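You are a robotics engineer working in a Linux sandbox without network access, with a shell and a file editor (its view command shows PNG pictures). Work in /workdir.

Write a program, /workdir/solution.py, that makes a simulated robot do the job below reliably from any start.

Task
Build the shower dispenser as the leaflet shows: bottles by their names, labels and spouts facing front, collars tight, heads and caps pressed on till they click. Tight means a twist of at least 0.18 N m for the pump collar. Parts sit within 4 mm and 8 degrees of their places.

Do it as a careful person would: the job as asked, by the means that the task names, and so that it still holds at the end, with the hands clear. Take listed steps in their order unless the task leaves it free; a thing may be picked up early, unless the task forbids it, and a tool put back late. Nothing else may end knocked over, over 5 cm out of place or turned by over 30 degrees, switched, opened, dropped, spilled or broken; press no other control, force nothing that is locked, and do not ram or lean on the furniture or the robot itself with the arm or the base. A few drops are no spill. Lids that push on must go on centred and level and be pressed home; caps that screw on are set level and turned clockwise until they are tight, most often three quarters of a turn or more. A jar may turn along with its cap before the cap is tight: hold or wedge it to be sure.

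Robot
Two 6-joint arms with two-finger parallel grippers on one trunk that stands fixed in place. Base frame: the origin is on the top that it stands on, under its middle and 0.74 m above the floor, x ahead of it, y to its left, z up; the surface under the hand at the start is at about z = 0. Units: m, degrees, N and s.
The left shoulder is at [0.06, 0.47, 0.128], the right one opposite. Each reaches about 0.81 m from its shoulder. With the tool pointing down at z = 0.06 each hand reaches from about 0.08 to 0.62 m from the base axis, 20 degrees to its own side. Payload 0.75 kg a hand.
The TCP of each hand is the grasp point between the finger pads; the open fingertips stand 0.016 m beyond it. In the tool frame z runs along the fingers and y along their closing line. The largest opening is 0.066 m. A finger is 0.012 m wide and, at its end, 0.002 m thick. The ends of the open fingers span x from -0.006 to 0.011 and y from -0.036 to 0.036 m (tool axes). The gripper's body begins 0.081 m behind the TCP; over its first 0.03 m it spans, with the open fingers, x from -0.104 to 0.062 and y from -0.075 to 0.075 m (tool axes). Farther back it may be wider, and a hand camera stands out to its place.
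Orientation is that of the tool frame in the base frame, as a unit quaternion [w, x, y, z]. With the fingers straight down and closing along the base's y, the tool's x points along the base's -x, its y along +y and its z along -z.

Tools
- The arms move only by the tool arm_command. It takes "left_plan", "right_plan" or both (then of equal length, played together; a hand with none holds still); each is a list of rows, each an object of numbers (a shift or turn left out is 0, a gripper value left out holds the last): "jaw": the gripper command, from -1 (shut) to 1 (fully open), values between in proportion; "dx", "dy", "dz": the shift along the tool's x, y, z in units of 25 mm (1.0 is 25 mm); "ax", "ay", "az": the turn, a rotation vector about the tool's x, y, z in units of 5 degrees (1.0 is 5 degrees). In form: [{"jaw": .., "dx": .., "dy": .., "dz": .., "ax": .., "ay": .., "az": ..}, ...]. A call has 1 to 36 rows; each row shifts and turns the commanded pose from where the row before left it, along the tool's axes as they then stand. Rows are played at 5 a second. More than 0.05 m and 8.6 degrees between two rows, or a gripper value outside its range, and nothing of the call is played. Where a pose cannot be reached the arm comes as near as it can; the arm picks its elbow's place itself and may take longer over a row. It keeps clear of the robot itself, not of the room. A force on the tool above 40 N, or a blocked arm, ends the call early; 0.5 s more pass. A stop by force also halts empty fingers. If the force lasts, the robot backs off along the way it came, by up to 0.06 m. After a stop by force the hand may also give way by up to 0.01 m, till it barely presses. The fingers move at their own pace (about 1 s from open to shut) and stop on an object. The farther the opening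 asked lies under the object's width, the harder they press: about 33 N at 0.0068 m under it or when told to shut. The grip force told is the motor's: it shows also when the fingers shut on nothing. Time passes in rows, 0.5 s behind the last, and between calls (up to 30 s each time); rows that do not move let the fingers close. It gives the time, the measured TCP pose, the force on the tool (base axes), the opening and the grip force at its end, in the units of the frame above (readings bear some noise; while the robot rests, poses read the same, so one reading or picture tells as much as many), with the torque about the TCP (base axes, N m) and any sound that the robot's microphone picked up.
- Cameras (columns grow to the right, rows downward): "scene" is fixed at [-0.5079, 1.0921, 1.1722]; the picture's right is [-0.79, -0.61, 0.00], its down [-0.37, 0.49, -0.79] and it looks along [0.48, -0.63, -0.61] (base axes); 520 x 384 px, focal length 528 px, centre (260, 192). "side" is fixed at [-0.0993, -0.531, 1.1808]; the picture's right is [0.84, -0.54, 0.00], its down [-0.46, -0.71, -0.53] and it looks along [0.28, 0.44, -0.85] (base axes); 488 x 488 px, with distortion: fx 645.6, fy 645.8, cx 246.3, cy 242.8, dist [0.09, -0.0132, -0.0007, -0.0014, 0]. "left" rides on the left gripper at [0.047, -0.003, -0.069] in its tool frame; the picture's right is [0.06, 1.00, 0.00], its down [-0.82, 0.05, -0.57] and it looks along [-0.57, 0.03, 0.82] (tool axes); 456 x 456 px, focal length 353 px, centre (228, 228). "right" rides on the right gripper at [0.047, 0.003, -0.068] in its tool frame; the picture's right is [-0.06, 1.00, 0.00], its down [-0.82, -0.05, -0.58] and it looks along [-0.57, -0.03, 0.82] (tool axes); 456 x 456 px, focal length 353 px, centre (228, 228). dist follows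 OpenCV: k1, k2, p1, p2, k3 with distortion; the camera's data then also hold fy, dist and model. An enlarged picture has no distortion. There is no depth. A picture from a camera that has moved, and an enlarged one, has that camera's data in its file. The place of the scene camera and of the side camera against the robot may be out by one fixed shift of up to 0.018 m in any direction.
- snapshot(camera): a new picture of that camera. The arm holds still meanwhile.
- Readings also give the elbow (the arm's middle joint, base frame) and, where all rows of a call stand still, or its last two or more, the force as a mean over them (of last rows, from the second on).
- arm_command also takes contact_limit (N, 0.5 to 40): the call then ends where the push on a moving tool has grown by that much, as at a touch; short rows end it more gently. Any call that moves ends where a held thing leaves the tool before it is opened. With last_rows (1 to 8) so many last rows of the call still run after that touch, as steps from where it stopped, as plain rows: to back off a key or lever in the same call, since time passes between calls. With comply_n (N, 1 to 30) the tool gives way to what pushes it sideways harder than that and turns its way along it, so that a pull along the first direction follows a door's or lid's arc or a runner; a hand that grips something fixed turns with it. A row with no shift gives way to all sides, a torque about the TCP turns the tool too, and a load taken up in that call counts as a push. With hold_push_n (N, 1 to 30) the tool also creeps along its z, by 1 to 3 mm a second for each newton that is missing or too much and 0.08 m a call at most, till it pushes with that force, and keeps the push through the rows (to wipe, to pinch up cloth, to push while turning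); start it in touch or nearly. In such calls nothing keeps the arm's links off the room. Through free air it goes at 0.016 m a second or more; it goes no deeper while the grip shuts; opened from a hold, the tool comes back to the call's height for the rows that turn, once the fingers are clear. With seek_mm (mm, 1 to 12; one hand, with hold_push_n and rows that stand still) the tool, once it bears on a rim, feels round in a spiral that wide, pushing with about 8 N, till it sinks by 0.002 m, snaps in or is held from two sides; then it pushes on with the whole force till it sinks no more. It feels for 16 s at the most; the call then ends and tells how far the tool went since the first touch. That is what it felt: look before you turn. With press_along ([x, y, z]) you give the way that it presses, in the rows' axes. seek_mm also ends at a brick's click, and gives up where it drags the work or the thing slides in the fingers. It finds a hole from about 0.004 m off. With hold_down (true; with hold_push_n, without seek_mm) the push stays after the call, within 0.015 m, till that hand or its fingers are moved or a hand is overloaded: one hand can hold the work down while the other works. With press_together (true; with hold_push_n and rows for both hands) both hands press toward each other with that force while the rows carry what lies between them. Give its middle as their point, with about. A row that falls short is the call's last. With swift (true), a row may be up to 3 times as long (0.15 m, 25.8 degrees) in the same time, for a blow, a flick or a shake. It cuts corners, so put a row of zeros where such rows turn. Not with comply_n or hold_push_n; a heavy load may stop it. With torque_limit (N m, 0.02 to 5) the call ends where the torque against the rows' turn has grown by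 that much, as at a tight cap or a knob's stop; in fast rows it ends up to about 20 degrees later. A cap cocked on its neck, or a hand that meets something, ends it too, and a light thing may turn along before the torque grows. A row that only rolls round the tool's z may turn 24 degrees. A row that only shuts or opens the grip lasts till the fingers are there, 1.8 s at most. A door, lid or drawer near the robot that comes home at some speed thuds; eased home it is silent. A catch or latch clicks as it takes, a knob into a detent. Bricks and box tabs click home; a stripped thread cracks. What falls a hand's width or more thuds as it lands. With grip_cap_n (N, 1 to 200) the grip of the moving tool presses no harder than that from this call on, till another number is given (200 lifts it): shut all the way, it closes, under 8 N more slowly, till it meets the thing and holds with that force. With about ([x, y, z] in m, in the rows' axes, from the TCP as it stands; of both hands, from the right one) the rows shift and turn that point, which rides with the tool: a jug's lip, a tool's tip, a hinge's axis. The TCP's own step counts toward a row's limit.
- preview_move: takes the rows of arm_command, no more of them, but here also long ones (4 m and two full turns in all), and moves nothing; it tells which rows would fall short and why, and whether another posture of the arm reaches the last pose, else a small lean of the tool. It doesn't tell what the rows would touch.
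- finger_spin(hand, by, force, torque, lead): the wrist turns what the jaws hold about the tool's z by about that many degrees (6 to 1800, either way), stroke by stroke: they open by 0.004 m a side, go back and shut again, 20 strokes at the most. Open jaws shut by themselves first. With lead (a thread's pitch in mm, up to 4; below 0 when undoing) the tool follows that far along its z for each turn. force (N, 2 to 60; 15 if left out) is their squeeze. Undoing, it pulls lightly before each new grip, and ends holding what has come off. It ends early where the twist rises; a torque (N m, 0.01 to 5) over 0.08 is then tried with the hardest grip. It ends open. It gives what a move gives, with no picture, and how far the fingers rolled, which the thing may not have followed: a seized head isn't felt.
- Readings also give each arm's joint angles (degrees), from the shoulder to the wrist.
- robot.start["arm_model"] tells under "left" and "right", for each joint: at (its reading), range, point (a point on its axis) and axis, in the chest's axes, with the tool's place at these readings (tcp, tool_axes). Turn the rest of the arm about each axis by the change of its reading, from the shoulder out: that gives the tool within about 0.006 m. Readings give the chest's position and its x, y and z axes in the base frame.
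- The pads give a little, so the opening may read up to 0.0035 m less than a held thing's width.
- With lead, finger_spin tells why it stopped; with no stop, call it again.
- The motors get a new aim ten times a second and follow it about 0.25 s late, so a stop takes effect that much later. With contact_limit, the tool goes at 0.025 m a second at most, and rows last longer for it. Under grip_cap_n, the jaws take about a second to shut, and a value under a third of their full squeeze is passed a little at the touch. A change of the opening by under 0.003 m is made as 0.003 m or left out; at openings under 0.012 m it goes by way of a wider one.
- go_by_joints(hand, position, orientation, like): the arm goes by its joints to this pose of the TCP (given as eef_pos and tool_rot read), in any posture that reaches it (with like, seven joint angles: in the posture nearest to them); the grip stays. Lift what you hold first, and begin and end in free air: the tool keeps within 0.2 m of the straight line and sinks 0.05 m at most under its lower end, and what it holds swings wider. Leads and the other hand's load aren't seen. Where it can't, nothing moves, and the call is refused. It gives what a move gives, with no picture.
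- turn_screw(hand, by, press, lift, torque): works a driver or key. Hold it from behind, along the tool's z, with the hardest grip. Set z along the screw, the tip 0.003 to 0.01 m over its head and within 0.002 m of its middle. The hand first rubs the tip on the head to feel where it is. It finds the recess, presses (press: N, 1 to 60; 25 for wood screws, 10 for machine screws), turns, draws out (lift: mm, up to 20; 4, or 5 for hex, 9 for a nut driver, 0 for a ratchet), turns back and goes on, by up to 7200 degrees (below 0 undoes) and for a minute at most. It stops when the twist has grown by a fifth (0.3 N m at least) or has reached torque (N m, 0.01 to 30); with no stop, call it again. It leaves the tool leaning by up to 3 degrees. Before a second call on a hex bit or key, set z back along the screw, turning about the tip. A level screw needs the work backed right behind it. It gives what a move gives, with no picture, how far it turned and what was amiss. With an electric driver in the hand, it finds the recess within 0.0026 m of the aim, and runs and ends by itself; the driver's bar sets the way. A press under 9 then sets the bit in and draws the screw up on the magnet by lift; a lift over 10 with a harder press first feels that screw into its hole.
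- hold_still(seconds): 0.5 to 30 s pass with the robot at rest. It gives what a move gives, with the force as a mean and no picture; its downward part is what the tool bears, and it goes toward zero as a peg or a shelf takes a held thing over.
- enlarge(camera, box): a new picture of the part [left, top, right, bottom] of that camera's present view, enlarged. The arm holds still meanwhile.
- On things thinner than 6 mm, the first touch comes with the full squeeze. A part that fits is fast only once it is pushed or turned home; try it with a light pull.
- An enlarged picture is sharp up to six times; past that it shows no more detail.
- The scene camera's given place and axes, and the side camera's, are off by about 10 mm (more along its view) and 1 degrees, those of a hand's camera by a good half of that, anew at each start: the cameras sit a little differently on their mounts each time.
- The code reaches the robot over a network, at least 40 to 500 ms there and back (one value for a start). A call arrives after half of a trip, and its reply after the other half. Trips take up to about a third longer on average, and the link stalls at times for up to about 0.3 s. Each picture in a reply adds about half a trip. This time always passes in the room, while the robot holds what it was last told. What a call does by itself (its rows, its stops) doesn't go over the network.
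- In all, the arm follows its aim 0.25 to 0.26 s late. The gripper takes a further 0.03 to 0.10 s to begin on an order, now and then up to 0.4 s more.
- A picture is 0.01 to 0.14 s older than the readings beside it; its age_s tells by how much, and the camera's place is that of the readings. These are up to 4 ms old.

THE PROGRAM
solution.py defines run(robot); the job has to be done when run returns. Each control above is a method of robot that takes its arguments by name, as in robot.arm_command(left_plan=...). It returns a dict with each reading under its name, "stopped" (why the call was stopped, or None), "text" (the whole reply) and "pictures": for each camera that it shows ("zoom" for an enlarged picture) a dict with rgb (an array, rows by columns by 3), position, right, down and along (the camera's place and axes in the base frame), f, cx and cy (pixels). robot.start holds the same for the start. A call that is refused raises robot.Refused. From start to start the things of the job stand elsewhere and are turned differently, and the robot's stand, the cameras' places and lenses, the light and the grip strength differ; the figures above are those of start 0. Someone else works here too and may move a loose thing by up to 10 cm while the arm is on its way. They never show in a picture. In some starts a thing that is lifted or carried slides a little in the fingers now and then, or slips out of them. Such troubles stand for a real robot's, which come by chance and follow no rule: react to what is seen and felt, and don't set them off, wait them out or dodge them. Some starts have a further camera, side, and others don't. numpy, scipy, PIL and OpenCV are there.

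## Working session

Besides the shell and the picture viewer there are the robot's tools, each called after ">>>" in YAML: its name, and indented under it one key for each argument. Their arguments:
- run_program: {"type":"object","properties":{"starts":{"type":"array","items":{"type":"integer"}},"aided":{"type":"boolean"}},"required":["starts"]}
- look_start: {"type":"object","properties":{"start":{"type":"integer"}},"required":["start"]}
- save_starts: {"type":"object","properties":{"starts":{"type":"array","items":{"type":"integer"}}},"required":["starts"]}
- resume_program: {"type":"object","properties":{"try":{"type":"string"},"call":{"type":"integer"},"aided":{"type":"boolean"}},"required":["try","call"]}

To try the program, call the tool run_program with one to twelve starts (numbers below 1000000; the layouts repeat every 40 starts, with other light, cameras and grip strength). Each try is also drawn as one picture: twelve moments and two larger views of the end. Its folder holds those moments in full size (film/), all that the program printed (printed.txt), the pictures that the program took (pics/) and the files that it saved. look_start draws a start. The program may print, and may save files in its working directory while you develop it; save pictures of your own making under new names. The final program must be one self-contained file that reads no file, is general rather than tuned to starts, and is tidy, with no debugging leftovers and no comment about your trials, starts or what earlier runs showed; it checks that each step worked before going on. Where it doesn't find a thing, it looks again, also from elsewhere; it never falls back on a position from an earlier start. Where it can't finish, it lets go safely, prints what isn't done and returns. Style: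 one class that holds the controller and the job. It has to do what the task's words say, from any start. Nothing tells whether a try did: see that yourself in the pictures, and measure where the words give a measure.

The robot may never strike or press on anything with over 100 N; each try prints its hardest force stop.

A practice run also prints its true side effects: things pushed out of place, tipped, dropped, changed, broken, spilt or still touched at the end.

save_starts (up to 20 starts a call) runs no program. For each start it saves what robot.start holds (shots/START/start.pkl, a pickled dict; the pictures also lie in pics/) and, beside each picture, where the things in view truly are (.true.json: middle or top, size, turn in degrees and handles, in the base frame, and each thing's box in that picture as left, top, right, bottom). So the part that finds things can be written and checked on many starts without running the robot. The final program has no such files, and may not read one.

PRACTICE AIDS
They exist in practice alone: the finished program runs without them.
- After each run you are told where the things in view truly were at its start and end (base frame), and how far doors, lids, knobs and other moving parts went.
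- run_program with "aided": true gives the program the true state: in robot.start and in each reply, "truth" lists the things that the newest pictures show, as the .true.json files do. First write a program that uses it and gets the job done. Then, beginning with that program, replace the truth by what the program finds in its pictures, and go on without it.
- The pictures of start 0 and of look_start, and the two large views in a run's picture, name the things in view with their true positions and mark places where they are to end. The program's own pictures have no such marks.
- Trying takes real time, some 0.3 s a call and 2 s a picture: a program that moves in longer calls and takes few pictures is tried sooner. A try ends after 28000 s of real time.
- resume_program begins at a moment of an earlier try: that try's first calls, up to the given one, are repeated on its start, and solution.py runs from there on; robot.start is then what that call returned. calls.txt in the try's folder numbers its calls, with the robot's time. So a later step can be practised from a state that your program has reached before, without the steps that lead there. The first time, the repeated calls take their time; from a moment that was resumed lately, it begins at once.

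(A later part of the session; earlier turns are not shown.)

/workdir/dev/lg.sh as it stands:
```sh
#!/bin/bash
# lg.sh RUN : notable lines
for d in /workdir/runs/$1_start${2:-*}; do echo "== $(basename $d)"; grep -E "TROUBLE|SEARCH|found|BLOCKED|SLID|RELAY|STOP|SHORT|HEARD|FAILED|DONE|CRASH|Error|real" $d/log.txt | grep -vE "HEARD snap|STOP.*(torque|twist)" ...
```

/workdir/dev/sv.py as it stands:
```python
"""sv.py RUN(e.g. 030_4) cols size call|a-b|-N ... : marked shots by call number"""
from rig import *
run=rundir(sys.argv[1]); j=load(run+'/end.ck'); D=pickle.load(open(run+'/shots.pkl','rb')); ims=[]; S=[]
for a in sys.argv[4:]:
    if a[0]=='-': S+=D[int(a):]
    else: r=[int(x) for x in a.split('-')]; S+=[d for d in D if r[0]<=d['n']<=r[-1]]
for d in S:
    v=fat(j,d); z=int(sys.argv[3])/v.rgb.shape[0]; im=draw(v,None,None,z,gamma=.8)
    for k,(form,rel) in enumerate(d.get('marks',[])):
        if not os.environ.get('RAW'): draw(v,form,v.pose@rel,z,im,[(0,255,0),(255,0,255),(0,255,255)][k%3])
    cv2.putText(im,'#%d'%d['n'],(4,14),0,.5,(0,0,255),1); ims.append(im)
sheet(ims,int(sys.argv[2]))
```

```bash
cd /workdir && N=22 W=170 dev/lg.sh 032; for s in 3 4 6 7 9 10 11; do echo == $s; grep -A30 CRASH runs/032_start$s/log.txt | grep -vE '^\s+\^|~~' | tail -9 | cut -c1-200; done
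```

```text
== 032_start0
#95    lower [ 0.3 -0.9 11.9] -> [-0.5 -0.4  5.7 -0.5 -0.  -0.2] BLOCKED
#103    lower [-0.1 -0.1 11.9] -> [ 0.1 -0.5  5.2 -0.5 -0.4 -0.1] BLOCKED
#426    grip [-2.4 -0.2  2.9 -0.3  3.9  0.2] q0.68 w0.0106 SLID
#878  plan right 90 -10 0.17 [  63   16  112   -8   49 -116] RELAY (0.140 -0.000 0.000 y-135 t0)
#975  plan right 45 0 0.02 [78 32 85  3 66 81] RELAY (0.140 -0.000 0.000 y-135 t0)
#1073  plan right 45 0 0.02 [78 32 85  3 66 81] RELAY (0.140 -0.000 0.000 y-135 t0)
#1172  plan right 45 0 0.02 [78 32 85  3 66 81] RELAY (0.140 -0.000 0.000 y-135 t0)
#1272  plan right 45 0 0.02 [78 32 85  3 66 81] RELAY (0.140 -0.000 0.000 y-135 t0)
#1373  plan right 45 0 0.02 [78 32 85  3 66 81] RELAY (0.140 -0.000 0.000 y-135 t0)
#1397  TROUBLE the pump head could not be taken
#1570 DONE
#1570 real 2571 cpu 100
== 032_start1
#104  plan left 0 0 0.03 [ -56   18   95    4   63 -123] RELAY (0.100 -0.000 0.000 y-90 t0)
#135  plan left 0 0 0.03 [-87  27  82   4  68 -84] RELAY (0.100 -0.000 0.000 y-90 t0)
#169  plan left 0 0 0.03 [-87  27  82   4  68 -84] RELAY (0.100 -0.000 0.000 y-90 t0)
#202  plan left 0 0 0.03 [-87  27  82   4  68 -84] RELAY (0.100 -0.000 0.000 y-90 t0)
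#233  plan left 0 0 0.03 [-87  27  82   4  68 -84] RELAY (0.100 -0.000 0.000 y-90 t0)
#267  plan left 0 0 0.03 [-87  27  82   4  68 -84] RELAY (0.100 -0.000 0.000 y-90 t0)
#292  TROUBLE the shower gel bottle could not be taken
#302  plan left 0 0 0.03 [-87  27  82   4  68 -84] RELAY (0.100 -0.000 0.000 y-90 t0)
#336  plan left 0 0 0.03 [-87  27  82   4  68 -84] RELAY (0.100 -0.000 0.000 y-90 t0)
#368  plan left 0 0 0.03 [-87  27  82   4  68 -84] RELAY (0.100 -0.000 0.000 y-90 t0)
#400  plan left 0 0 0.03 [-87  27  82   4  68 -84] RELAY (0.100 -0.000 0.000 y-90 t0)
#431  plan left 0 0 0.03 [-87  27  82   4  68 -84] RELAY (0.100 -0.000 0.000 y-90 t0)
#462  plan left 0 0 0.03 [-87  27  82   4  68 -84] RELAY (0.100 -0.000 0.000 y-90 t0)
#485  TROUBLE the shower gel bottle could not be taken
#495  plan left 0 0 0.03 [-87  27  82   4  68 -84] RELAY (0.100 -0.000 0.000 y-90 t0)
#528  plan left 0 0 0.03 [-87  27  82   4  68 -84] RELAY (0.100 -0.000 0.000 y-90 t0)
#559  plan left 0 0 0.03 [-87  27  82   4  68 -84] RELAY (0.100 -0.000 0.000 y-90 t0)
#591  plan left 0 0 0.03 [-87  27  82   4  68 -84] RELAY (0.100 -0.000 0.000 y-90 t0)
#622  plan left 0 0 0.03 [-87  27  82   4  68 -84] RELAY (0.100 -0.000 0.000 y-90 t0)
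#654  plan left 0 0 0.03 [-87  27  82   4  68 -84] RELAY (0.100 -0.000 0.000 y-90 t0)
#681  TROUBLE the shower gel bottle could not be taken
#691  plan left 0 0 0.03 [-87  27  82   4  68 -84] RELAY (0.100 -0.000 0.000 y-90 t0)
== 032_start10
#79 CRASH Traceback (most recent call last):
    try: j.build(); say('DONE'); print('DONE')
#79 real 256 cpu 37
== 032_start11
#320  TROUBLE the lock cap did not click
#320 CRASH Traceback (most recent call last):
    try: j.build(); say('DONE'); print('DONE')
#320 real 669 cpu 60
== 032_start2
#198    grip [-0.1  0.4  4.4  0.3 -0.2 -0. ] q0.65 w0.0448 SLID
#211    lower [ 0.4  0.4 17.7] -> [ 0.5 -0.1 11.1 -0.3 -0.2  0.4] BLOCKED
#219    lower [ 0.1  0.1 18.6] -> [ 0.4 -0.  10.9 -0.1 -0.1  0.5] BLOCKED
#228    lower [ 0.3  0.4 18.6] -> [-0.2 -0.5 12.1 -0.2  0.1  0.1] BLOCKED
#236    lower [ 0.3  0.4 17. ] -> [ 0.8  0.2 11.9 -0.4 -0.3 -0.1] BLOCKED
#337   STOP stopped in row 7 (left hand): the force on the tool passed its limit at 40 N (the readings are from after the 
#337  TROUBLE the lock cap did not click
#388   STOP stopped in row 7 (left hand): the force on the tool passed its limit at 40 N (the readings are from after the 
#388  TROUBLE the lock cap did not click
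#441  TROUBLE the lock cap did not click
#492  TROUBLE the lock cap did not click
#546  TROUBLE the lock cap did not click
#546 FAILED the lock cap did not click
#546 real 1089 cpu 66
== 032_start3
#66 CRASH Traceback (most recent call last):
    try: j.build(); say('DONE'); print('DONE')
#66 real 237 cpu 35
== 032_start4
#288   STOP stopped in row 5 (left hand): the force on the tool passed its limit at 40 N (the readings are from after the 
#288  TROUBLE the lock cap did not click
#340  TROUBLE the lock cap did not click
#391  TROUBLE the lock cap did not click
#446  TROUBLE the lock cap did not click
#535  TROUBLE the lock cap did not click
#535 CRASH Traceback (most recent call last):
    try: j.build(); say('DONE'); print('DONE')
#535 real 1056 cpu 68
== 032_start5
#81    grip [-8.6  0.6  1.6 -0.1  4.2 -0.1] q0.71 w0.0248 SLID
#117    grip [ 0.4 -0.1  4.3  0.5 -2.1  0.7] q0.84 w0.0449 SLID
#265  SEARCH lock cap
#271  found (0.130 0.157 -0.000 y-0 t0)
#276  SEARCH lock cap
#282  found (0.130 0.157 -0.000 y-0 t0)
#287  SEARCH lock cap
#293  found (0.130 0.156 -0.000 y0 t0)
#298  SEARCH lock cap
#304  found (0.131 0.157 0.000 y-0 t0)
#309  SEARCH lock cap
#315  found (0.130 0.157 -0.000 y-0 t0)
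#320  TROUBLE the lock cap could not be taken
#322  SEARCH lock cap
#328  found (0.131 0.157 -0.000 y0 t0)
#333  SEARCH lock cap
#339  found (0.130 0.157 -0.000 y-0 t0)
#344  SEARCH lock cap
#350  found (0.130 0.157 -0.000 y-0 t0)
#355  SEARCH lock cap
#361  found (0.130 0.157 -0.000 y-0 t0)
#366  SEARCH lock cap
== 032_start6
#103  plan left 0 0 0.20 [-52  41  56   0  85 126] RELAY (0.140 -0.000 0.000 y-45 t0)
#116 CRASH Traceback (most recent call last):
    try: j.build(); say('DONE'); print('DONE')
#116 real 280 cpu 40
== 032_start7
#82 CRASH Traceback (most recent call last):
    try: j.build(); say('DONE'); print('DONE')
#82 real 243 cpu 37
== 032_start8
#130    lower [ 0.4  0.6 16.5] -> [-0.3 -1.1 11.8 -0.4 -0.3 -0.3] BLOCKED
#141    lower [-0.2  1.2 16.7] -> [-0.6 -1.8 11.1 -0.5 -0.2 -0.5] BLOCKED
#218    grip [-0.1 -0.   3.6  0.1  0.2  0.1] q0.68 w0.0446 SLID
#317  TROUBLE the lock cap did not click
#334  SEARCH lock cap
#340  found (0.258 0.323 -0.000 y-0 t0)
#345  SEARCH lock cap
#351  found (0.257 0.322 -0.000 y-0 t0)
#356  SEARCH lock cap
#362  found (0.257 0.322 -0.000 y-0 t0)
#367  SEARCH lock cap
#373  found (0.257 0.321 -0.000 y-0 t0)
#378  SEARCH lock cap
#384  found (0.258 0.322 -0.000 y0 t0)
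#389  TROUBLE the lock cap could not be taken
#391  SEARCH lock cap
#397  found (0.258 0.321 -0.000 y0 t0)
#402  SEARCH lock cap
#408  found (0.257 0.321 -0.000 y-0 t0)
#413  SEARCH lock cap
#419  found (0.257 0.322 -0.000 y-0 t0)
#424  SEARCH lock cap
== 032_start9
#193    grip [ 0.1  0.3 11.2 -0.1  0.1  0.3] q0.74 w0.0448 SLID
#232    grip [ 0.6  0.6  4.9  0.8  0.1 -0.3] q0.86 w0.0395 SLID
#258 CRASH Traceback (most recent call last):
    try: j.build(); say('DONE'); print('DONE')
#258 real 534 cpu 53
== 3
    if not self.take(part, hold):
  File "/workdir/dev/core.py", line 1305, in take
    self.travel(arm, motor_angles(arm, part.pose @ grip @ at(z=-max(0.05, clear + 0.015))))
  File "/workdir/dev/core.py", line 1050, in travel
    self.follow(arm, route(arm, q, self.obstacles()))
  File "/workdir/dev/core.py", line 1033, in follow
    done = self.send(arm, rows + ending, **options)
  File "/workdir/dev/core.py", line 995, in send
    self.note(self.robot.arm_command(**plan, **options))
== 4
    return self.follow(arm, straight(arm, self.tool(arm), pose), speed, SHIVER + REST, **options)
  File "/workdir/dev/core.py", line 1033, in follow
    done = self.send(arm, rows + ending, **options)
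  File "/workdir/dev/core.py", line 995, in send
    self.note(self.robot.arm_command(**plan, **options))
  File "/workdir/dev/rig.py", line 30, in g
    r=f(**kw); s.n+=1
== 6
    self.put_down(arm, place @ turned)
  File "/workdir/dev/core.py", line 1351, in put_down
    self.travel(arm, motor_angles(arm, at(z=top + 0.02) @ pose @ inverse(part.in_hand)))
  File "/workdir/dev/core.py", line 1050, in travel
    self.follow(arm, route(arm, q, self.obstacles()))
  File "/workdir/dev/core.py", line 1033, in follow
    done = self.send(arm, rows + ending, **options)
  File "/workdir/dev/core.py", line 995, in send
    self.note(self.robot.arm_command(**plan, **options))
== 7
    home = self.insert(arm, socket @ turned)
  File "/workdir/dev/core.py", line 1373, in insert
    self.travel(arm, motor_angles(arm, at(z=kind.lift) @ self.base @ seat @ inverse(part.in_hand)))
  File "/workdir/dev/core.py", line 1050, in travel
    self.follow(arm, route(arm, q, self.obstacles()))
  File "/workdir/dev/core.py", line 1033, in follow
    done = self.send(arm, rows + ending, **options)
  File "/workdir/dev/core.py", line 995, in send
    self.note(self.robot.arm_command(**plan, **options))
== 9
    if not self.take(part, hold):
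  File "/workdir/dev/core.py", line 1305, in take
    self.travel(arm, motor_angles(arm, part.pose @ grip @ at(z=-max(0.05, clear + 0.015))))
  File "/workdir/dev/core.py", line 1050, in travel
    self.follow(arm, route(arm, q, self.obstacles()))
  File "/workdir/dev/core.py", line 1033, in follow
    done = self.send(arm, rows + ending, **options)
  File "/workdir/dev/core.py", line 995, in send
    self.note(self.robot.arm_command(**plan, **options))
== 10
    home = self.insert(arm, socket @ turned)
  File "/workdir/dev/core.py", line 1373, in insert
    self.travel(arm, motor_angles(arm, at(z=kind.lift) @ self.base @ seat @ inverse(part.in_hand)))
  File "/workdir/dev/core.py", line 1050, in travel
    self.follow(arm, route(arm, q, self.obstacles()))
  File "/workdir/dev/core.py", line 1033, in follow
    done = self.send(arm, rows + ending, **options)
  File "/workdir/dev/core.py", line 995, in send
    self.note(self.robot.arm_command(**plan, **options))
== 11
    return self.follow(arm, straight(arm, self.tool(arm), pose), speed, SHIVER + REST, **options)
  File "/workdir/dev/core.py", line 1033, in follow
    done = self.send(arm, rows + ending, **options)
  File "/workdir/dev/core.py", line 995, in send
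    self.note(self.robot.arm_command(**plan, **options))
  File "/workdir/dev/rig.py", line 30, in g
    r=f(**kw); s.n+=1
```

```bash
cd /workdir && for s in 3 4 6 7 9 10 11; do echo == $s; tail -3 runs/032_start$s/log.txt | cut -c1-300; grep "plan " runs/032_start$s/log.txt | tail -1; done; sed -n '/INSTALL lock cap/,$p' runs/032_start11/log.txt | head -30 | cut -c1-170
```

```text
== 3
Refused: row 17 steps farther than a row can; nothing moved

#66 real 237 cpu 35
#65  plan left 180 0 0.07 [ -37   41   66   -1   71 -109] 
== 4
Refused: row 1 steps farther than a row can; nothing moved

#535 real 1056 cpu 68
#498  plan right 345 0 0.01 [ 80  20 104  -2  56   8] 
== 6
Refused: row 11 steps farther than a row can; nothing moved

#116 real 280 cpu 40
#103  plan left 0 0 0.20 [-52  41  56   0  85 126] RELAY (0.140 -0.000 0.000 y-45 t0)
== 7
Refused: row 8 steps farther than a row can; nothing moved

#82 real 243 cpu 37
#67  plan right 0 0 0.14 [  84   47   55    3   78 -100] 
== 9
Refused: row 12 steps farther than a row can; nothing moved

#258 real 534 cpu 53
#257  plan left 120 0 0.02 [-75  41  67  -3  71  75] 
== 10
Refused: row 16 steps farther than a row can; nothing moved

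#79 real 256 cpu 37
#67  plan left 180 10 0.13 [-68  -5 141   0  36   6] 
== 11
Refused: row 1 steps farther than a row can; nothing moved

#320 real 669 cpu 60
#280  plan left 60 20 3.46 [-80  36  79 -18  79 138] 
#276 INSTALL lock cap 0.11 t497
#280  plan left 60 20 3.46 [-80  36  79 -18  79 138] 
#284    take examine [-0.9 -0.4 -0.1  0.   0.  -0. ] q0.67 n54 c0.80
#286    take examine [ 0.1  0.1 -0.3  0.1  0.2 -0. ] q0.92 n50 c0.83
#291    grip [ 0.3 -0.4 -0.8 -0.1 -0.4  0. ] q1.00 w0.0172 
#295    grip [ 0.2  0.4 -0.  -0.   0.3  0. ] q0.92 w0.0172 
#295    sight_dispenser fit [ 0.8 -0.2  0.5  0.1 -0.1  0.2] q0.74 n456 
#298    grip [ 0.   0.2 -0.1 -0.1 -0.   0.1] q0.93 w0.0172 
#298    aim refit [ 0.  -0.8  0.   0.   0.  -0. ] q0.53 n45 
#309    lower [-0.4 -0.2 15.2] -> [ 0.8 -0.5 -0.1 -0.6 -0.5  0.2] 
#320    press 11 [ 0.1  0.5 -1.   0.6 -0.3  0.4] [1.3, 4.1, 27.3]
#320  TROUBLE the lock cap did not click
#320 CRASH Traceback (most recent call last):
  File "/workdir/dev/rig.py", line 98, in run
    try: j.build(); say('DONE'); print('DONE')
         ~~~~~~~^^
  File "/workdir/dev/core.py", line 1561, in build
    self.install(kind, seat)
    ~~~~~~~~~~~~^^^^^^^^^^^^
  File "/workdir/dev/rig.py", line 57, in install
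    say('INSTALL',kind.name,'%.2f'%seat[1,3],'t%.0f'%s.reading['time']); s.save('%d'%s.robot.n); super().install(kind,seat)
                                                                                                 ~~~~~~~~~~~~~~~^^^^^^^^^^^
  File "/workdir/dev/core.py", line 1535, in install
    self.attempt(self.bring, part, seat)
    ~~~~~~~~~~~~^^^^^^^^^^^^^^^^^^^^^^^^
  File "/workdir/dev/core.py", line 1522, in attempt
    self.free_hands()
    ~~~~~~~~~~~~~~~^^
  File "/workdir/dev/core.py", line 1503, in free_hands
    self.glide(arm, at(z=0.04 + (part.kind.entry if part else 0)) @ self.tool(arm), learn=0, may_stop=True)
```

```bash
cd /workdir && cat dev/lq.py; grep -h "press\|HEARD" runs/032_start*/log.txt | cut -c1-170 | head -50
```

```text
"""lq.py RUN arm a b : motion log"""
from rig import *
for l in pickle.load(open(rundir(sys.argv[1])+'/log.pkl','rb')):
    if int(sys.argv[3])<=l['call']<=int(sys.argv[4]): a=l[{'l':'left','r':'right'}[sys.argv[2]]]; print(l['call'],'T',(a['T']*1e3).round(1),'q',a['q'].round().astype(int),'c-q',(a['c']-a['q']).round(1),'w',a['w'],'F',a['F'][:3])
#314   HEARD snap arm_command
#314    press 5 [ 1.1  0.1 -0.7 -0.1 -0.3  0. ] [3.5, -1.6, 15.4]
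#350   HEARD snap arm_command
#350    press 0 [-0.2  0.1  0.5  0.4 -0.2  0.1] [1.9, 2.3, 12.4]
#1483   HEARD snap arm_command
#1483    press 7 [-1.   0.4  0.1  0.4  0.5  0. ] [1.8, 1.5, 17.7]
#1527   HEARD snap arm_command
#1527    press 8 [ 0.2 -0.2 -1.3 -0.6  0.2 -0.4] [-1.2, -8.8, 17.3]
#1564   HEARD snap arm_command
#1564    press 6 [ 0.1 -0.3 -1.1 -0.6  0.3 -0.3] [-1.1, -2.1, 14.1]
#320    press 11 [ 0.1  0.5 -1.   0.6 -0.3  0.4] [1.3, 4.1, 27.3]
#337    press 11 [ 0.6  0.3 -1.5  0.1 -0.4  0.3] [-1.6, 1.3, 2.1]
#388    press 11 [ 0.4 -0.1 -0.6 -0.  -0.6  0.1] [-1.2, 1.4, 0.8]
#441    press 11 [ 0.4  0.3 -1.5  0.5 -0.6  0.1] [3.9, 3.1, 30.5]
#492    press 11 [ 0.5  0.1 -2.2  0.4 -0.2  0.1] [6.8, -3.0, 30.2]
#546    press 11 [ 0.1  0.2 -2.8  0.6  0.   0.1] [3.5, 2.4, 30.9]
#288    press 7 [-0.7 -0.4 -2.4  0.2  0.8 -0.3] [2.2, -2.2, 6.2]
#340    press 11 [-0.9  0.1 -1.5 -0.2  0.7 -0.4] [-5.6, -0.2, 26.0]
#391    press 11 [ 0.2  0.  -2.4  0.3  0.2  0.1] [2.2, -2.9, 39.0]
#446    press 11 [ 0.   0.1 -2.4  0.6  0.5  0. ] [-1.2, 1.4, 37.4]
#491   HEARD snap arm_command
#491    press 5 [-1.  -0.3  0.3 -0.4  0.4 -0.3] [-3.3, -2.0, 14.3]
#535    press 11 [ 0.   0.3 -2.8  0.3  0.2 -0.6] [3.8, 10.8, 27.4]
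#317    press 11 [ 0.3 -0.2 -0.3  0.5  0.1 -0.1] [-2.5, 4.1, 29.7]
```

```bash
cd /workdir/dev && python lq.py 032_11 l 296 320; python lq.py 032_2 l 313 337;  python lq.py 032_0 l 298 314; python lq.py 032_0 r 340 350; python lq.py 032_8 r 296 317; python lq.py 032_8 l 306 317
```

```text
296 T [203.8  64.7 184.1] q [-71   2  98   2  61 -10] c-q [ 0.4 -1.6 -0.2 -1.1  0.   0.8] w 0.0172 F [2.1, -6.2, 0.6]
297 T [204.1  64.8 163.3] q [-71   2 102   2  57  -9] c-q [ 0.1  0.  -0.3 -0.8  0.1  0.1] w 0.0172 F [-0.6, -1.1, 3.0]
299 T [204.   63.2 158. ] q [-71   3 102   2  56 -10] c-q [ 0.1 -0.  -0.3 -1.2  0.2  0.7] w 0.0172 F [-0.6, 2.8, 0.7]
300 T [202.5  63.1 153.4] q [-71   3 103   2  55 -10] c-q [ 0.1 -0.  -0.4 -1.1  0.3  0.4] w 0.0172 F [-0.5, 2.2, 0.3]
301 T [202.3  63.1 153.6] q [-71   3 102   2  56 -10] c-q [ 0.2 -0.1 -0.8 -0.9  0.1  0.7] w 0.0172 F [-2.0, 7.5, -3.0]
302 T [202.9  63.  154. ] q [-71   3 102   2  56  -9] c-q [ 0.1 -1.6 -0.8 -0.6 -0.   0.1] w 0.0172 F [-0.1, -3.1, -2.1]
303 T [204.1  64.  151.2] q [-71   3 103   2  55 -10] c-q [ 0.2  0.1 -0.5 -1.2  0.2  0.9] w 0.0172 F [0.6, -2.2, 3.6]
304 T [204.   63.5 148.4] q [-71   3 103   2  54 -10] c-q [ 0.2  0.  -0.3 -1.2  0.1  0.6] w 0.0172 F [1.3, -2.8, 2.8]
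305 T [204.2  63.1 144.3] q [-71   4 104   3  54 -11] c-q [ 0.2 -0.2 -0.2 -1.3 -0.   1. ] w 0.0172 F [-0.7, 2.9, 0.5]
306 T [204.2  63.1 142.6] q [-71   4 104   2  53 -10] c-q [ 0.2 -0.1 -0.1 -1.  -0.   0.5] w 0.0172 F [0.3, -1.2, 2.1]
307 T [204.1  63.3 139.6] q [-71   4 105   2  52 -10] c-q [ 0.2  0.1 -0.4 -0.9  0.3  0.7] w 0.0172 F [-0.8, -0.6, 4.3]
308 T [204.   63.1 139.6] q [-71   4 105   3  52 -11] c-q [ 0.2  0.3 -0.1 -1.3 -0.1  1. ] w 0.0172 F [-1.6, 2.4, 8.6]
309 T [204.   62.7 138.8] q [-71   4 105   2  52 -11] c-q [ 0.3  0.5 -0.  -1.2 -0.1  0.7] w 0.0168 F [-1.8, 3.5, 11.0]
310 T [204.   63.2 138.7] q [-71   4 105   2  52 -10] c-q [ 0.3  0.6 -0.8 -1.1  0.9  0.7] w 0.0168 F [-1.9, 5.5, 2.8]
311 T [203.9  63.4 138.7] q [-71   4 104   3  53 -11] c-q [ 0.1  0.8 -0.  -1.4  0.8  0.8] w 0.0168 F [2.8, -4.3, 10.1]
312 T [203.8  63.4 138.4] q [-71   4 105   3  52 -11] c-q [ 0.   1.1  0.1 -1.4  1.   0.8] w 0.0168 F [0.0, 1.6, 10.3]
313 T [203.7  63.4 138.4] q [-72   4 105   3  52 -11] c-q [ 0.1  1.5  0.1 -1.7  1.2  0.9] w 0.0168 F [2.5, -6.1, 14.0]
314 T [203.5  63.8 138.1] q [-72   4 105   3  52 -11] c-q [-0.   1.8  0.2 -1.6  1.3  0.8] w 0.0168 F [0.0, 0.7, 14.7]
315 T [203.6  63.8 138. ] q [-71   4 105   2  53 -10] c-q [-0.2  2.2  0.3 -1.3  1.4  0.4] w 0.0168 F [0.8, -1.1, 22.4]
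316 T [203.4  63.6 138.1] q [-72   4 105   3  53 -11] c-q [-0.1  2.5  0.4 -1.7  1.4  0.8] w 0.0168 F [2.1, 1.2, 19.0]
317 T [203.4  63.6 138. ] q [-72   4 105   3  53 -11] c-q [-0.1  2.9  0.5 -1.8  1.6  0.7] w 0.0168 F [1.4, 0.8, 22.5]
318 T [203.4  63.6 138. ] q [-72   4 104   3  53 -11] c-q [-0.2  3.2  0.7 -1.8  1.5  0.7] w 0.0168 F [2.2, -1.0, 27.0]
319 T [203.3  63.6 137.9] q [-72   4 104   3  53 -11] c-q [-0.2  3.6  0.7 -1.8  1.6  0.7] w 0.0168 F [1.7, -2.4, 31.1]
320 T [203.4  63.7 137.9] q [-72   4 104   3  53 -11] c-q [-0.3  3.8  1.  -1.8  1.4  0.6] w 0.0168 F [1.3, 4.1, 27.3]
314 T [299.9 159.8 183.7] q [-52   6  92  -2  81   8] c-q [-0.1 -0.9 -0.3 -0.3  0.   0.3] w 0.017 F [2.5, -4.2, -1.1]
315 T [299.5 159.5 165.3] q [-52   6  95  -2  76   8] c-q [-0.2  1.2 -0.5  0.   0.2  0.3] w 0.017 F [1.7, -1.5, 3.4]
317 T [299.2 158.2 159. ] q [-52   6  96  -2  76   8] c-q [-0.1  1.2 -0.4  0.1  0.1  0.2] w 0.017 F [-1.4, 1.6, 1.5]
318 T [299.6 158.3 154.1] q [-53   7  96  -1  75   8] c-q [-0.   1.2 -0.3 -0.1  0.1  0.2] w 0.017 F [-1.0, -0.1, 1.9]
319 T [299.7 158.6 153. ] q [-53   7  96  -1  75   8] c-q [ 0.2  1.1 -0.3 -0.3  0.1  0.2] w 0.017 F [-1.3, 0.8, 1.7]
320 T [299.3 159.1 149.4] q [-52   7  97  -2  74   7] c-q [ 0.1  1.  -0.4 -0.2  0.2  0.6] w 0.017 F [-0.4, -0.2, 1.2]
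321 T [299.6 159.3 147.5] q [-52   7  97  -1  74   7] c-q [ 0.1  1.2 -0.4 -0.3  0.2  0.5] w 0.017 F [0.3, 0.7, 2.8]
322 T [300.2 159.4 144.6] q [-52   7  98  -1  73   7] c-q [ 0.   1.3 -0.5 -0.3  0.5  0.3] w 0.017 F [-0.6, 0.7, 1.8]
323 T [300.3 159.3 142.6] q [-52   7  98  -1  73   7] c-q [-0.1  1.2 -0.1 -0.3 -0.   0.3] w 0.017 F [1.4, -0.4, 2.2]
324 T [300.4 158.9 139.5] q [-52   7  98  -1  72   7] c-q [-0.1  1.1 -0.1 -0.3 -0.   0.3] w 0.017 F [2.0, -1.8, 9.9]
325 T [300.8 158.4 139.3] q [-52   7  98  -1  72   7] c-q [-0.1  1.3  0.1 -0.3 -0.1  0.4] w 0.017 F [2.3, -1.8, 15.8]
326 T [301.2 158.2 138.1] q [-52   7  98  -1  72   7] c-q [-0.1  1.4  0.4 -0.4 -0.3  0.3] w 0.0164 F [2.5, -1.1, 15.6]
327 T [300.5 158.7 138. ] q [-52   7  99  -1  72   7] c-q [-0.1  1.7 -0.4 -0.3  1.   0.3] w 0.0164 F [0.2, 2.2, 7.5]
328 T [300.5 158.8 138. ] q [-52   7  98  -1  72   7] c-q [-0.2  1.9 -0.1 -0.3  0.9  0.2] w 0.0164 F [2.2, -2.2, 7.3]
329 T [300.5 158.8 137.9] q [-52   7  98  -1  72   7] c-q [-0.2  2.1  0.1 -0.3  0.8  0.1] w 0.0164 F [6.3, -4.3, 14.1]
330 T [300.5 158.8 137.8] q [-52   7  98  -1  72   7] c-q [-0.3  2.3  0.3 -0.3  0.8  0. ] w 0.0164 F [4.0, -2.4, 14.4]
331 T [300.4 158.8 137.6] q [-52   7  99  -1  72   7] c-q [-0.3  2.5  0.4 -0.5  0.9  0.3] w 0.0164 F [4.6, -2.6, 14.4]
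332 T [300.1 159.1 136.8] q [-52   7  99  -1  72   7] c-q [-0.4  2.6  0.6 -0.5  0.8 -0.1] w 0.0166 F [4.6, -2.3, 17.5]
333 T [300.1 159.1 136.5] q [-52   7  99  -1  72   7] c-q [-0.4  2.9  0.7 -0.5  0.8 -0.2] w 0.0164 F [7.0, -4.7, 25.8]
334 T [300.  159.1 136.6] q [-52   7  99  -1  72   7] c-q [-0.4  3.1  0.8 -0.6  0.7  0. ] w 0.0164 F [5.9, -1.8, 25.6]
335 T [300.  159.1 136.5] q [-52   7  99  -1  72   7] c-q [-0.5  3.4  1.  -0.6  0.8 -0.1] w 0.0164 F [6.3, -1.1, 28.6]
336 T [300.  159.1 136.5] q [-52   7  99  -1  72   7] c-q [-0.6  3.7  1.1 -0.6  0.7 -0. ] w 0.0164 F [7.7, -3.8, 33.1]
337 T [300.1 159.2 137. ] q [-53   7  99  -1  72   7] c-q [-0.6  4.   1.2 -0.8  0.7  0. ] w 0.0164 F [-1.6, 1.3, 2.1]
298 T [309.6 159.9 164.4] q [-52   7  93   0  78  -6] c-q [-0.1  0.9  0.2  0.1 -0.2  0.1] w 0.0172 F [-0.9, 0.1, 3.3]
300 T [310.1 159.5 156.4] q [-52   8  94   0  77  -6] c-q [ 0.1  0.7  0.2 -0.  -0.1  0.5] w 0.0172 F [0.5, -1.7, 1.4]
301 T [310.3 159.9 153.5] q [-52   8  95   0  76  -5] c-q [ 0.2  0.8  0.2 -0.2 -0.   0.3] w 0.0172 F [0.1, -1.5, 3.2]
302 T [309.9 159.8 152.4] q [-52   8  95   0  76  -5] c-q [ 0.   0.7  0.2  0.1 -0.  -0.1] w 0.0172 F [-0.9, 0.9, 1.1]
303 T [309.7 160.4 150.8] q [-52   8  95   0  76  -5] c-q [-0.2  0.8  0.3  0.2 -0.2 -0. ] w 0.0172 F [-0.6, -1.6, 0.9]
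304 T [309.6 160.1 149.1] q [-52   8  95   0  76  -6] c-q [-0.1  0.9  0.4  0.2 -0.3  0.2] w 0.0172 F [0.9, -0.8, 2.7]
305 T [310.1 159.9 146.1] q [-52   8  96   0  75  -6] c-q [-0.2  0.9  0.3  0.2 -0.   0.2] w 0.0172 F [-0.5, 1.0, 2.8]
306 T [310.4 160.2 142.1] q [-52   8  96   0  74  -5] c-q [-0.2  0.8  0.3  0.1 -0.  -0. ] w 0.0172 F [2.0, -1.6, 3.0]
307 T [310.5 160.3 139. ] q [-52   8  97   0  74  -6] c-q [-0.2  0.8  0.2 -0.   0.   0.5] w 0.0172 F [0.8, 0.2, 2.0]
308 T [310.6 160.  138.8] q [-52   8  97   0  74  -6] c-q [-0.2  1.   0.5  0.  -0.3  0.2] w 0.0172 F [0.6, -0.8, 10.0]
309 T [311.  159.5 138.4] q [-52   8  97   0  73  -6] c-q [-0.1  1.3  0.7 -0.1 -0.4  0.3] w 0.0172 F [1.0, -0.5, 14.1]
310 T [310.5 159.9 138.7] q [-52   8  97   0  74  -6] c-q [-0.1  1.4 -0.3  0.   0.6  0.2] w 0.0172 F [-1.2, 3.8, 2.1]
311 T [310.4 160.1 138.6] q [-52   8  97   0  74  -6] c-q [-0.1  1.5  0.5 -0.2  0.3  0.1] w 0.0172 F [4.0, -3.4, 10.0]
312 T [310.4 160.1 138.6] q [-52   8  97   0  74  -6] c-q [-0.2  1.8  0.7 -0.2  0.3  0.2] w 0.0172 F [4.7, -2.8, 12.7]
313 T [310.3 160.1 138.4] q [-52   8  97   0  74  -6] c-q [-0.3  2.   0.8 -0.2  0.3  0. ] w 0.0172 F [6.3, -4.2, 16.3]
314 T [310.8 160.1 137.3] q [-52   9  97   0  73  -5] c-q [-0.4  2.2  0.8 -0.2  0.6 -0.1] w 0.0172 F [3.5, -1.6, 15.4]
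340 T [304.8 -61.7 155.8] q [57 25 69  3 89  1] c-q [ 0.1 -1.5  0.3  0.1 -0.2  0.2] w 0.0168 F [4.9, 8.5, 0.8]
341 T [305.7 -60.6 154.9] q [57 25 69  3 89  2] c-q [ 0.2  0.3  0.8  0.2 -0.6 -0. ] w 0.0168 F [2.4, 2.4, 3.4]
342 T [304.4 -60.3 151.3] q [58 25 70  3 88  2] c-q [ 0.   0.3  0.5  0.3 -0.2  0.1] w 0.0168 F [1.1, 1.0, 3.0]
343 T [304.9 -60.5 151.2] q [58 25 70  3 88  2] c-q [-0.1  0.2 -0.2  0.4  0.1 -0.1] w 0.0168 F [-3.5, -4.8, -1.7]
344 T [304.9 -60.6 150.8] q [58 25 70  3 88  1] c-q [-0.1  0.2  0.7  0.3 -0.4  0.2] w 0.0168 F [-1.7, -2.3, 0.1]
345 T [304.8 -60.3 148.2] q [58 25 70  3 88  1] c-q [-0.1  0.2  0.9  0.2 -0.6  0.2] w 0.0168 F [1.5, 2.6, 3.5]
346 T [305.  -60.6 145.5] q [57 25 71  3 87  2] c-q [ 0.   0.3  0.7  0.1 -0.4 -0. ] w 0.0168 F [-0.6, 0.0, 1.8]
347 T [304.7 -60.5 142.5] q [57 25 71  3 86  2] c-q [ 0.1  0.3  0.7  0.1 -0.4 -0. ] w 0.0168 F [2.1, 3.8, 3.6]
348 T [304.7 -60.7 139.3] q [58 25 72  3 86  1] c-q [ 0.1  0.4  0.5  0.3 -0.3  0.1] w 0.0168 F [-1.8, -3.6, 2.9]
349 T [305.2 -60.2 138.8] q [58 25 72  3 85  1] c-q [ 0.   0.6  0.7  0.3 -0.3  0.1] w 0.0168 F [3.9, 4.3, 13.9]
350 T [304.7 -60.5 138. ] q [58 25 72  3 85  2] c-q [ 0.   0.8  0.8  0.3 -0.6  0. ] w 0.0168 F [1.9, 2.3, 12.4]
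296 T [ 253.9 -424.   282.1] q [ 14 -30 108   0 102   0] c-q [ 1.3  0.2 -0.1 -0.8 -0.1  1.2] w 0.0659 F [0.1, 0.2, 0.0]
297 T [ 253.9 -424.   282.1] q [ 14 -30 108   0 102   0] c-q [ 1.3  0.2 -0.1 -0.8 -0.1  1.2] w 0.0659 F [-0.3, -0.1, 0.4]
299 T [ 253.9 -424.   282.1] q [ 14 -30 108   0 102   0] c-q [ 1.3  0.2 -0.1 -0.8 -0.1  1.2] w 0.0659 F [0.0, -0.6, 0.1]
300 T [ 253.9 -424.   282.1] q [ 14 -30 108   0 102   0] c-q [ 1.3  0.2 -0.1 -0.8 -0.1  1.2] w 0.0659 F [0.0, 0.3, 0.3]
301 T [ 253.9 -424.   282.1] q [ 14 -30 108   0 102   0] c-q [ 1.3  0.2 -0.1 -0.8 -0.1  1.2] w 0.0659 F [0.9, 0.2, 0.1]
302 T [ 253.9 -424.   282.1] q [ 14 -30 108   0 102   0] c-q [ 1.3  0.2 -0.1 -0.8 -0.1  1.2] w 0.0659 F [0.3, 0.0, 0.6]
303 T [ 253.9 -424.   282.1] q [ 14 -30 108   0 102   0] c-q [ 1.3  0.2 -0.1 -0.8 -0.1  1.2] w 0.0659 F [-0.2, -0.1, -0.3]
304 T [ 253.9 -424.   282.1] q [ 14 -30 108   0 102   0] c-q [ 1.3  0.2 -0.1 -0.8 -0.1  1.2] w 0.0659 F [-0.7, 0.0, -1.2]
305 T [ 253.9 -424.   282.1] q [ 14 -30 108   0 102   0] c-q [ 1.3  0.2 -0.1 -0.8 -0.1  1.2] w 0.0659 F [0.4, -0.2, -0.4]
306 T [ 253.9 -424.   282.1] q [ 14 -30 108   0 102   0] c-q [ 1.3  0.2 -0.1 -0.8 -0.1  1.2] w 0.0659 F [-0.5, 0.8, 0.2]
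307 T [ 253.9 -424.   282.1] q [ 14 -30 108   0 102   0] c-q [ 1.3  0.2 -0.1 -0.8 -0.1  1.2] w 0.0659 F [0.7, -0.4, -0.1]
308 T [ 253.9 -424.   282.1] q [ 14 -30 108   0 102   0] c-q [ 1.3  0.2 -0.1 -0.8 -0.1  1.2] w 0.0659 F [0.4, -0.2, 0.0]
309 T [ 253.9 -424.   282.1] q [ 14 -30 108   0 102   0] c-q [ 1.3  0.2 -0.1 -0.8 -0.1  1.2] w 0.0659 F [0.5, -0.2, 0.2]
310 T [ 253.9 -424.   282.1] q [ 14 -30 108   0 102   0] c-q [ 1.3  0.2 -0.1 -0.8 -0.1  1.2] w 0.0659 F [0.0, 0.2, 0.3]
311 T [ 253.9 -424.   282.1] q [ 14 -30 108   0 102   0] c-q [ 1.3  0.2 -0.1 -0.8 -0.1  1.2] w 0.0659 F [0.1, 0.4, -0.1]
312 T [ 253.9 -424.   282.1] q [ 14 -30 108   0 102   0] c-q [ 1.3  0.2 -0.1 -0.8 -0.1  1.2] w 0.0659 F [-0.4, -0.5, -0.1]
313 T [ 253.9 -424.   282.1] q [ 14 -30 108   0 102   0] c-q [ 1.3  0.2 -0.1 -0.8 -0.1  1.2] w 0.0659 F [-0.4, -0.3, 0.2]
314 T [ 253.9 -424.   282.1] q [ 14 -30 108   0 102   0] c-q [ 1.3  0.2 -0.1 -0.8 -0.1  1.2] w 0.0659 F [-0.3, -0.3, -0.4]
315 T [ 253.9 -424.   282.1] q [ 14 -30 108   0 102   0] c-q [ 1.3  0.2 -0.1 -0.8 -0.1  1.2] w 0.0659 F [-0.2, 0.0, -0.2]
316 T [ 253.9 -424.   282.1] q [ 14 -30 108   0 102   0] c-q [ 1.3  0.2 -0.1 -0.8 -0.1  1.2] w 0.0659 F [-0.1, 0.7, 0.2]
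317 T [ 253.9 -424.   282.1] q [ 14 -30 108   0 102   0] c-q [ 1.3  0.2 -0.1 -0.8 -0.1  1.2] w 0.0659 F [-1.1, -0.7, 0.0]
306 T [307.4 164.1 137.9] q [-49   9  96  -3  77 -79] c-q [ 0.2  0.9  0.7  0.1 -0.3  0.2] w 0.0169 F [-4.0, 2.3, 11.1]
307 T [307.2 164.5 138. ] q [-49   9  96  -2  77 -79] c-q [0.2 1.2 0.5 0.  0.3 0.2] w 0.0169 F [-2.3, 2.2, 8.6]
308 T [307.2 164.5 138. ] q [-49   9  96  -2  77 -79] c-q [0.2 1.5 0.6 0.1 0.3 0.3] w 0.0169 F [-2.1, 2.3, 12.3]
309 T [307.3 164.7 137.9] q [-49   9  96  -2  77 -79] c-q [0.2 1.7 0.8 0.  0.2 0.3] w 0.0169 F [-2.0, 2.6, 13.1]
310 T [307.3 164.9 137.4] q [-49   9  96  -2  77 -79] c-q [0.2 2.  0.8 0.  0.3 0.3] w 0.0169 F [1.7, -1.5, 17.5]
311 T [307.2 165.  135.5] q [-49   9  96  -2  77 -79] c-q [ 0.2  2.1  0.9 -0.   0.2  0.2] w 0.0169 F [-1.0, 1.4, 17.0]
312 T [307.1 164.9 135.5] q [-49   9  96  -2  77 -79] c-q [0.2 2.5 0.8 0.  0.4 0.2] w 0.0169 F [-0.5, 0.5, 24.1]
313 T [307.1 164.9 135.5] q [-49   9  96  -2  77 -79] c-q [0.2 2.7 1.  0.  0.3 0.2] w 0.0169 F [0.4, -0.4, 24.3]
314 T [307.3 164.9 135.5] q [-49   9  96  -2  77 -79] c-q [0.1 3.  1.1 0.1 0.2 0.1] w 0.0169 F [-3.3, 3.1, 22.4]
315 T [307.4 164.8 135.5] q [-49   9  96  -2  78 -79] c-q [ 0.   3.2  1.3 -0.1 -0.   0.3] w 0.0169 F [2.0, -0.1, 27.6]
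316 T [307.5 164.7 135.5] q [-49   9  96  -2  78 -79] c-q [ 0.   3.5  1.5 -0.1 -0.2  0.3] w 0.0169 F [-4.4, 5.7, 26.5]
317 T [307.7 164.5 135.5] q [-49   9  96  -2  78 -79] c-q [-0.   3.7  1.7 -0.1 -0.2  0.2] w 0.0169 F [-2.5, 4.1, 29.7]
```

```bash
cd /workdir/dev && python sv.py 032_11 3 456 286-299; ls ../runs/032_start11 ../runs/032_start11/film
```

```text
../runs/032_start11:
136.ck
186.ck
227.ck
276.ck
65.ck
98.ck
cal.ck
calls.txt
end.ck
film
film.png
log.pkl
log.txt
pics
printed.txt
shots.pkl
solution.py

../runs/032_start11/film:
00_0s.png
01_30s.png
02_62s.png
03_90s.png
04_145s.png
05_175s.png
06_220s.png
07_263s.png
08_328s.png
09_407s.png
10_481s.png
11_584s.png
```

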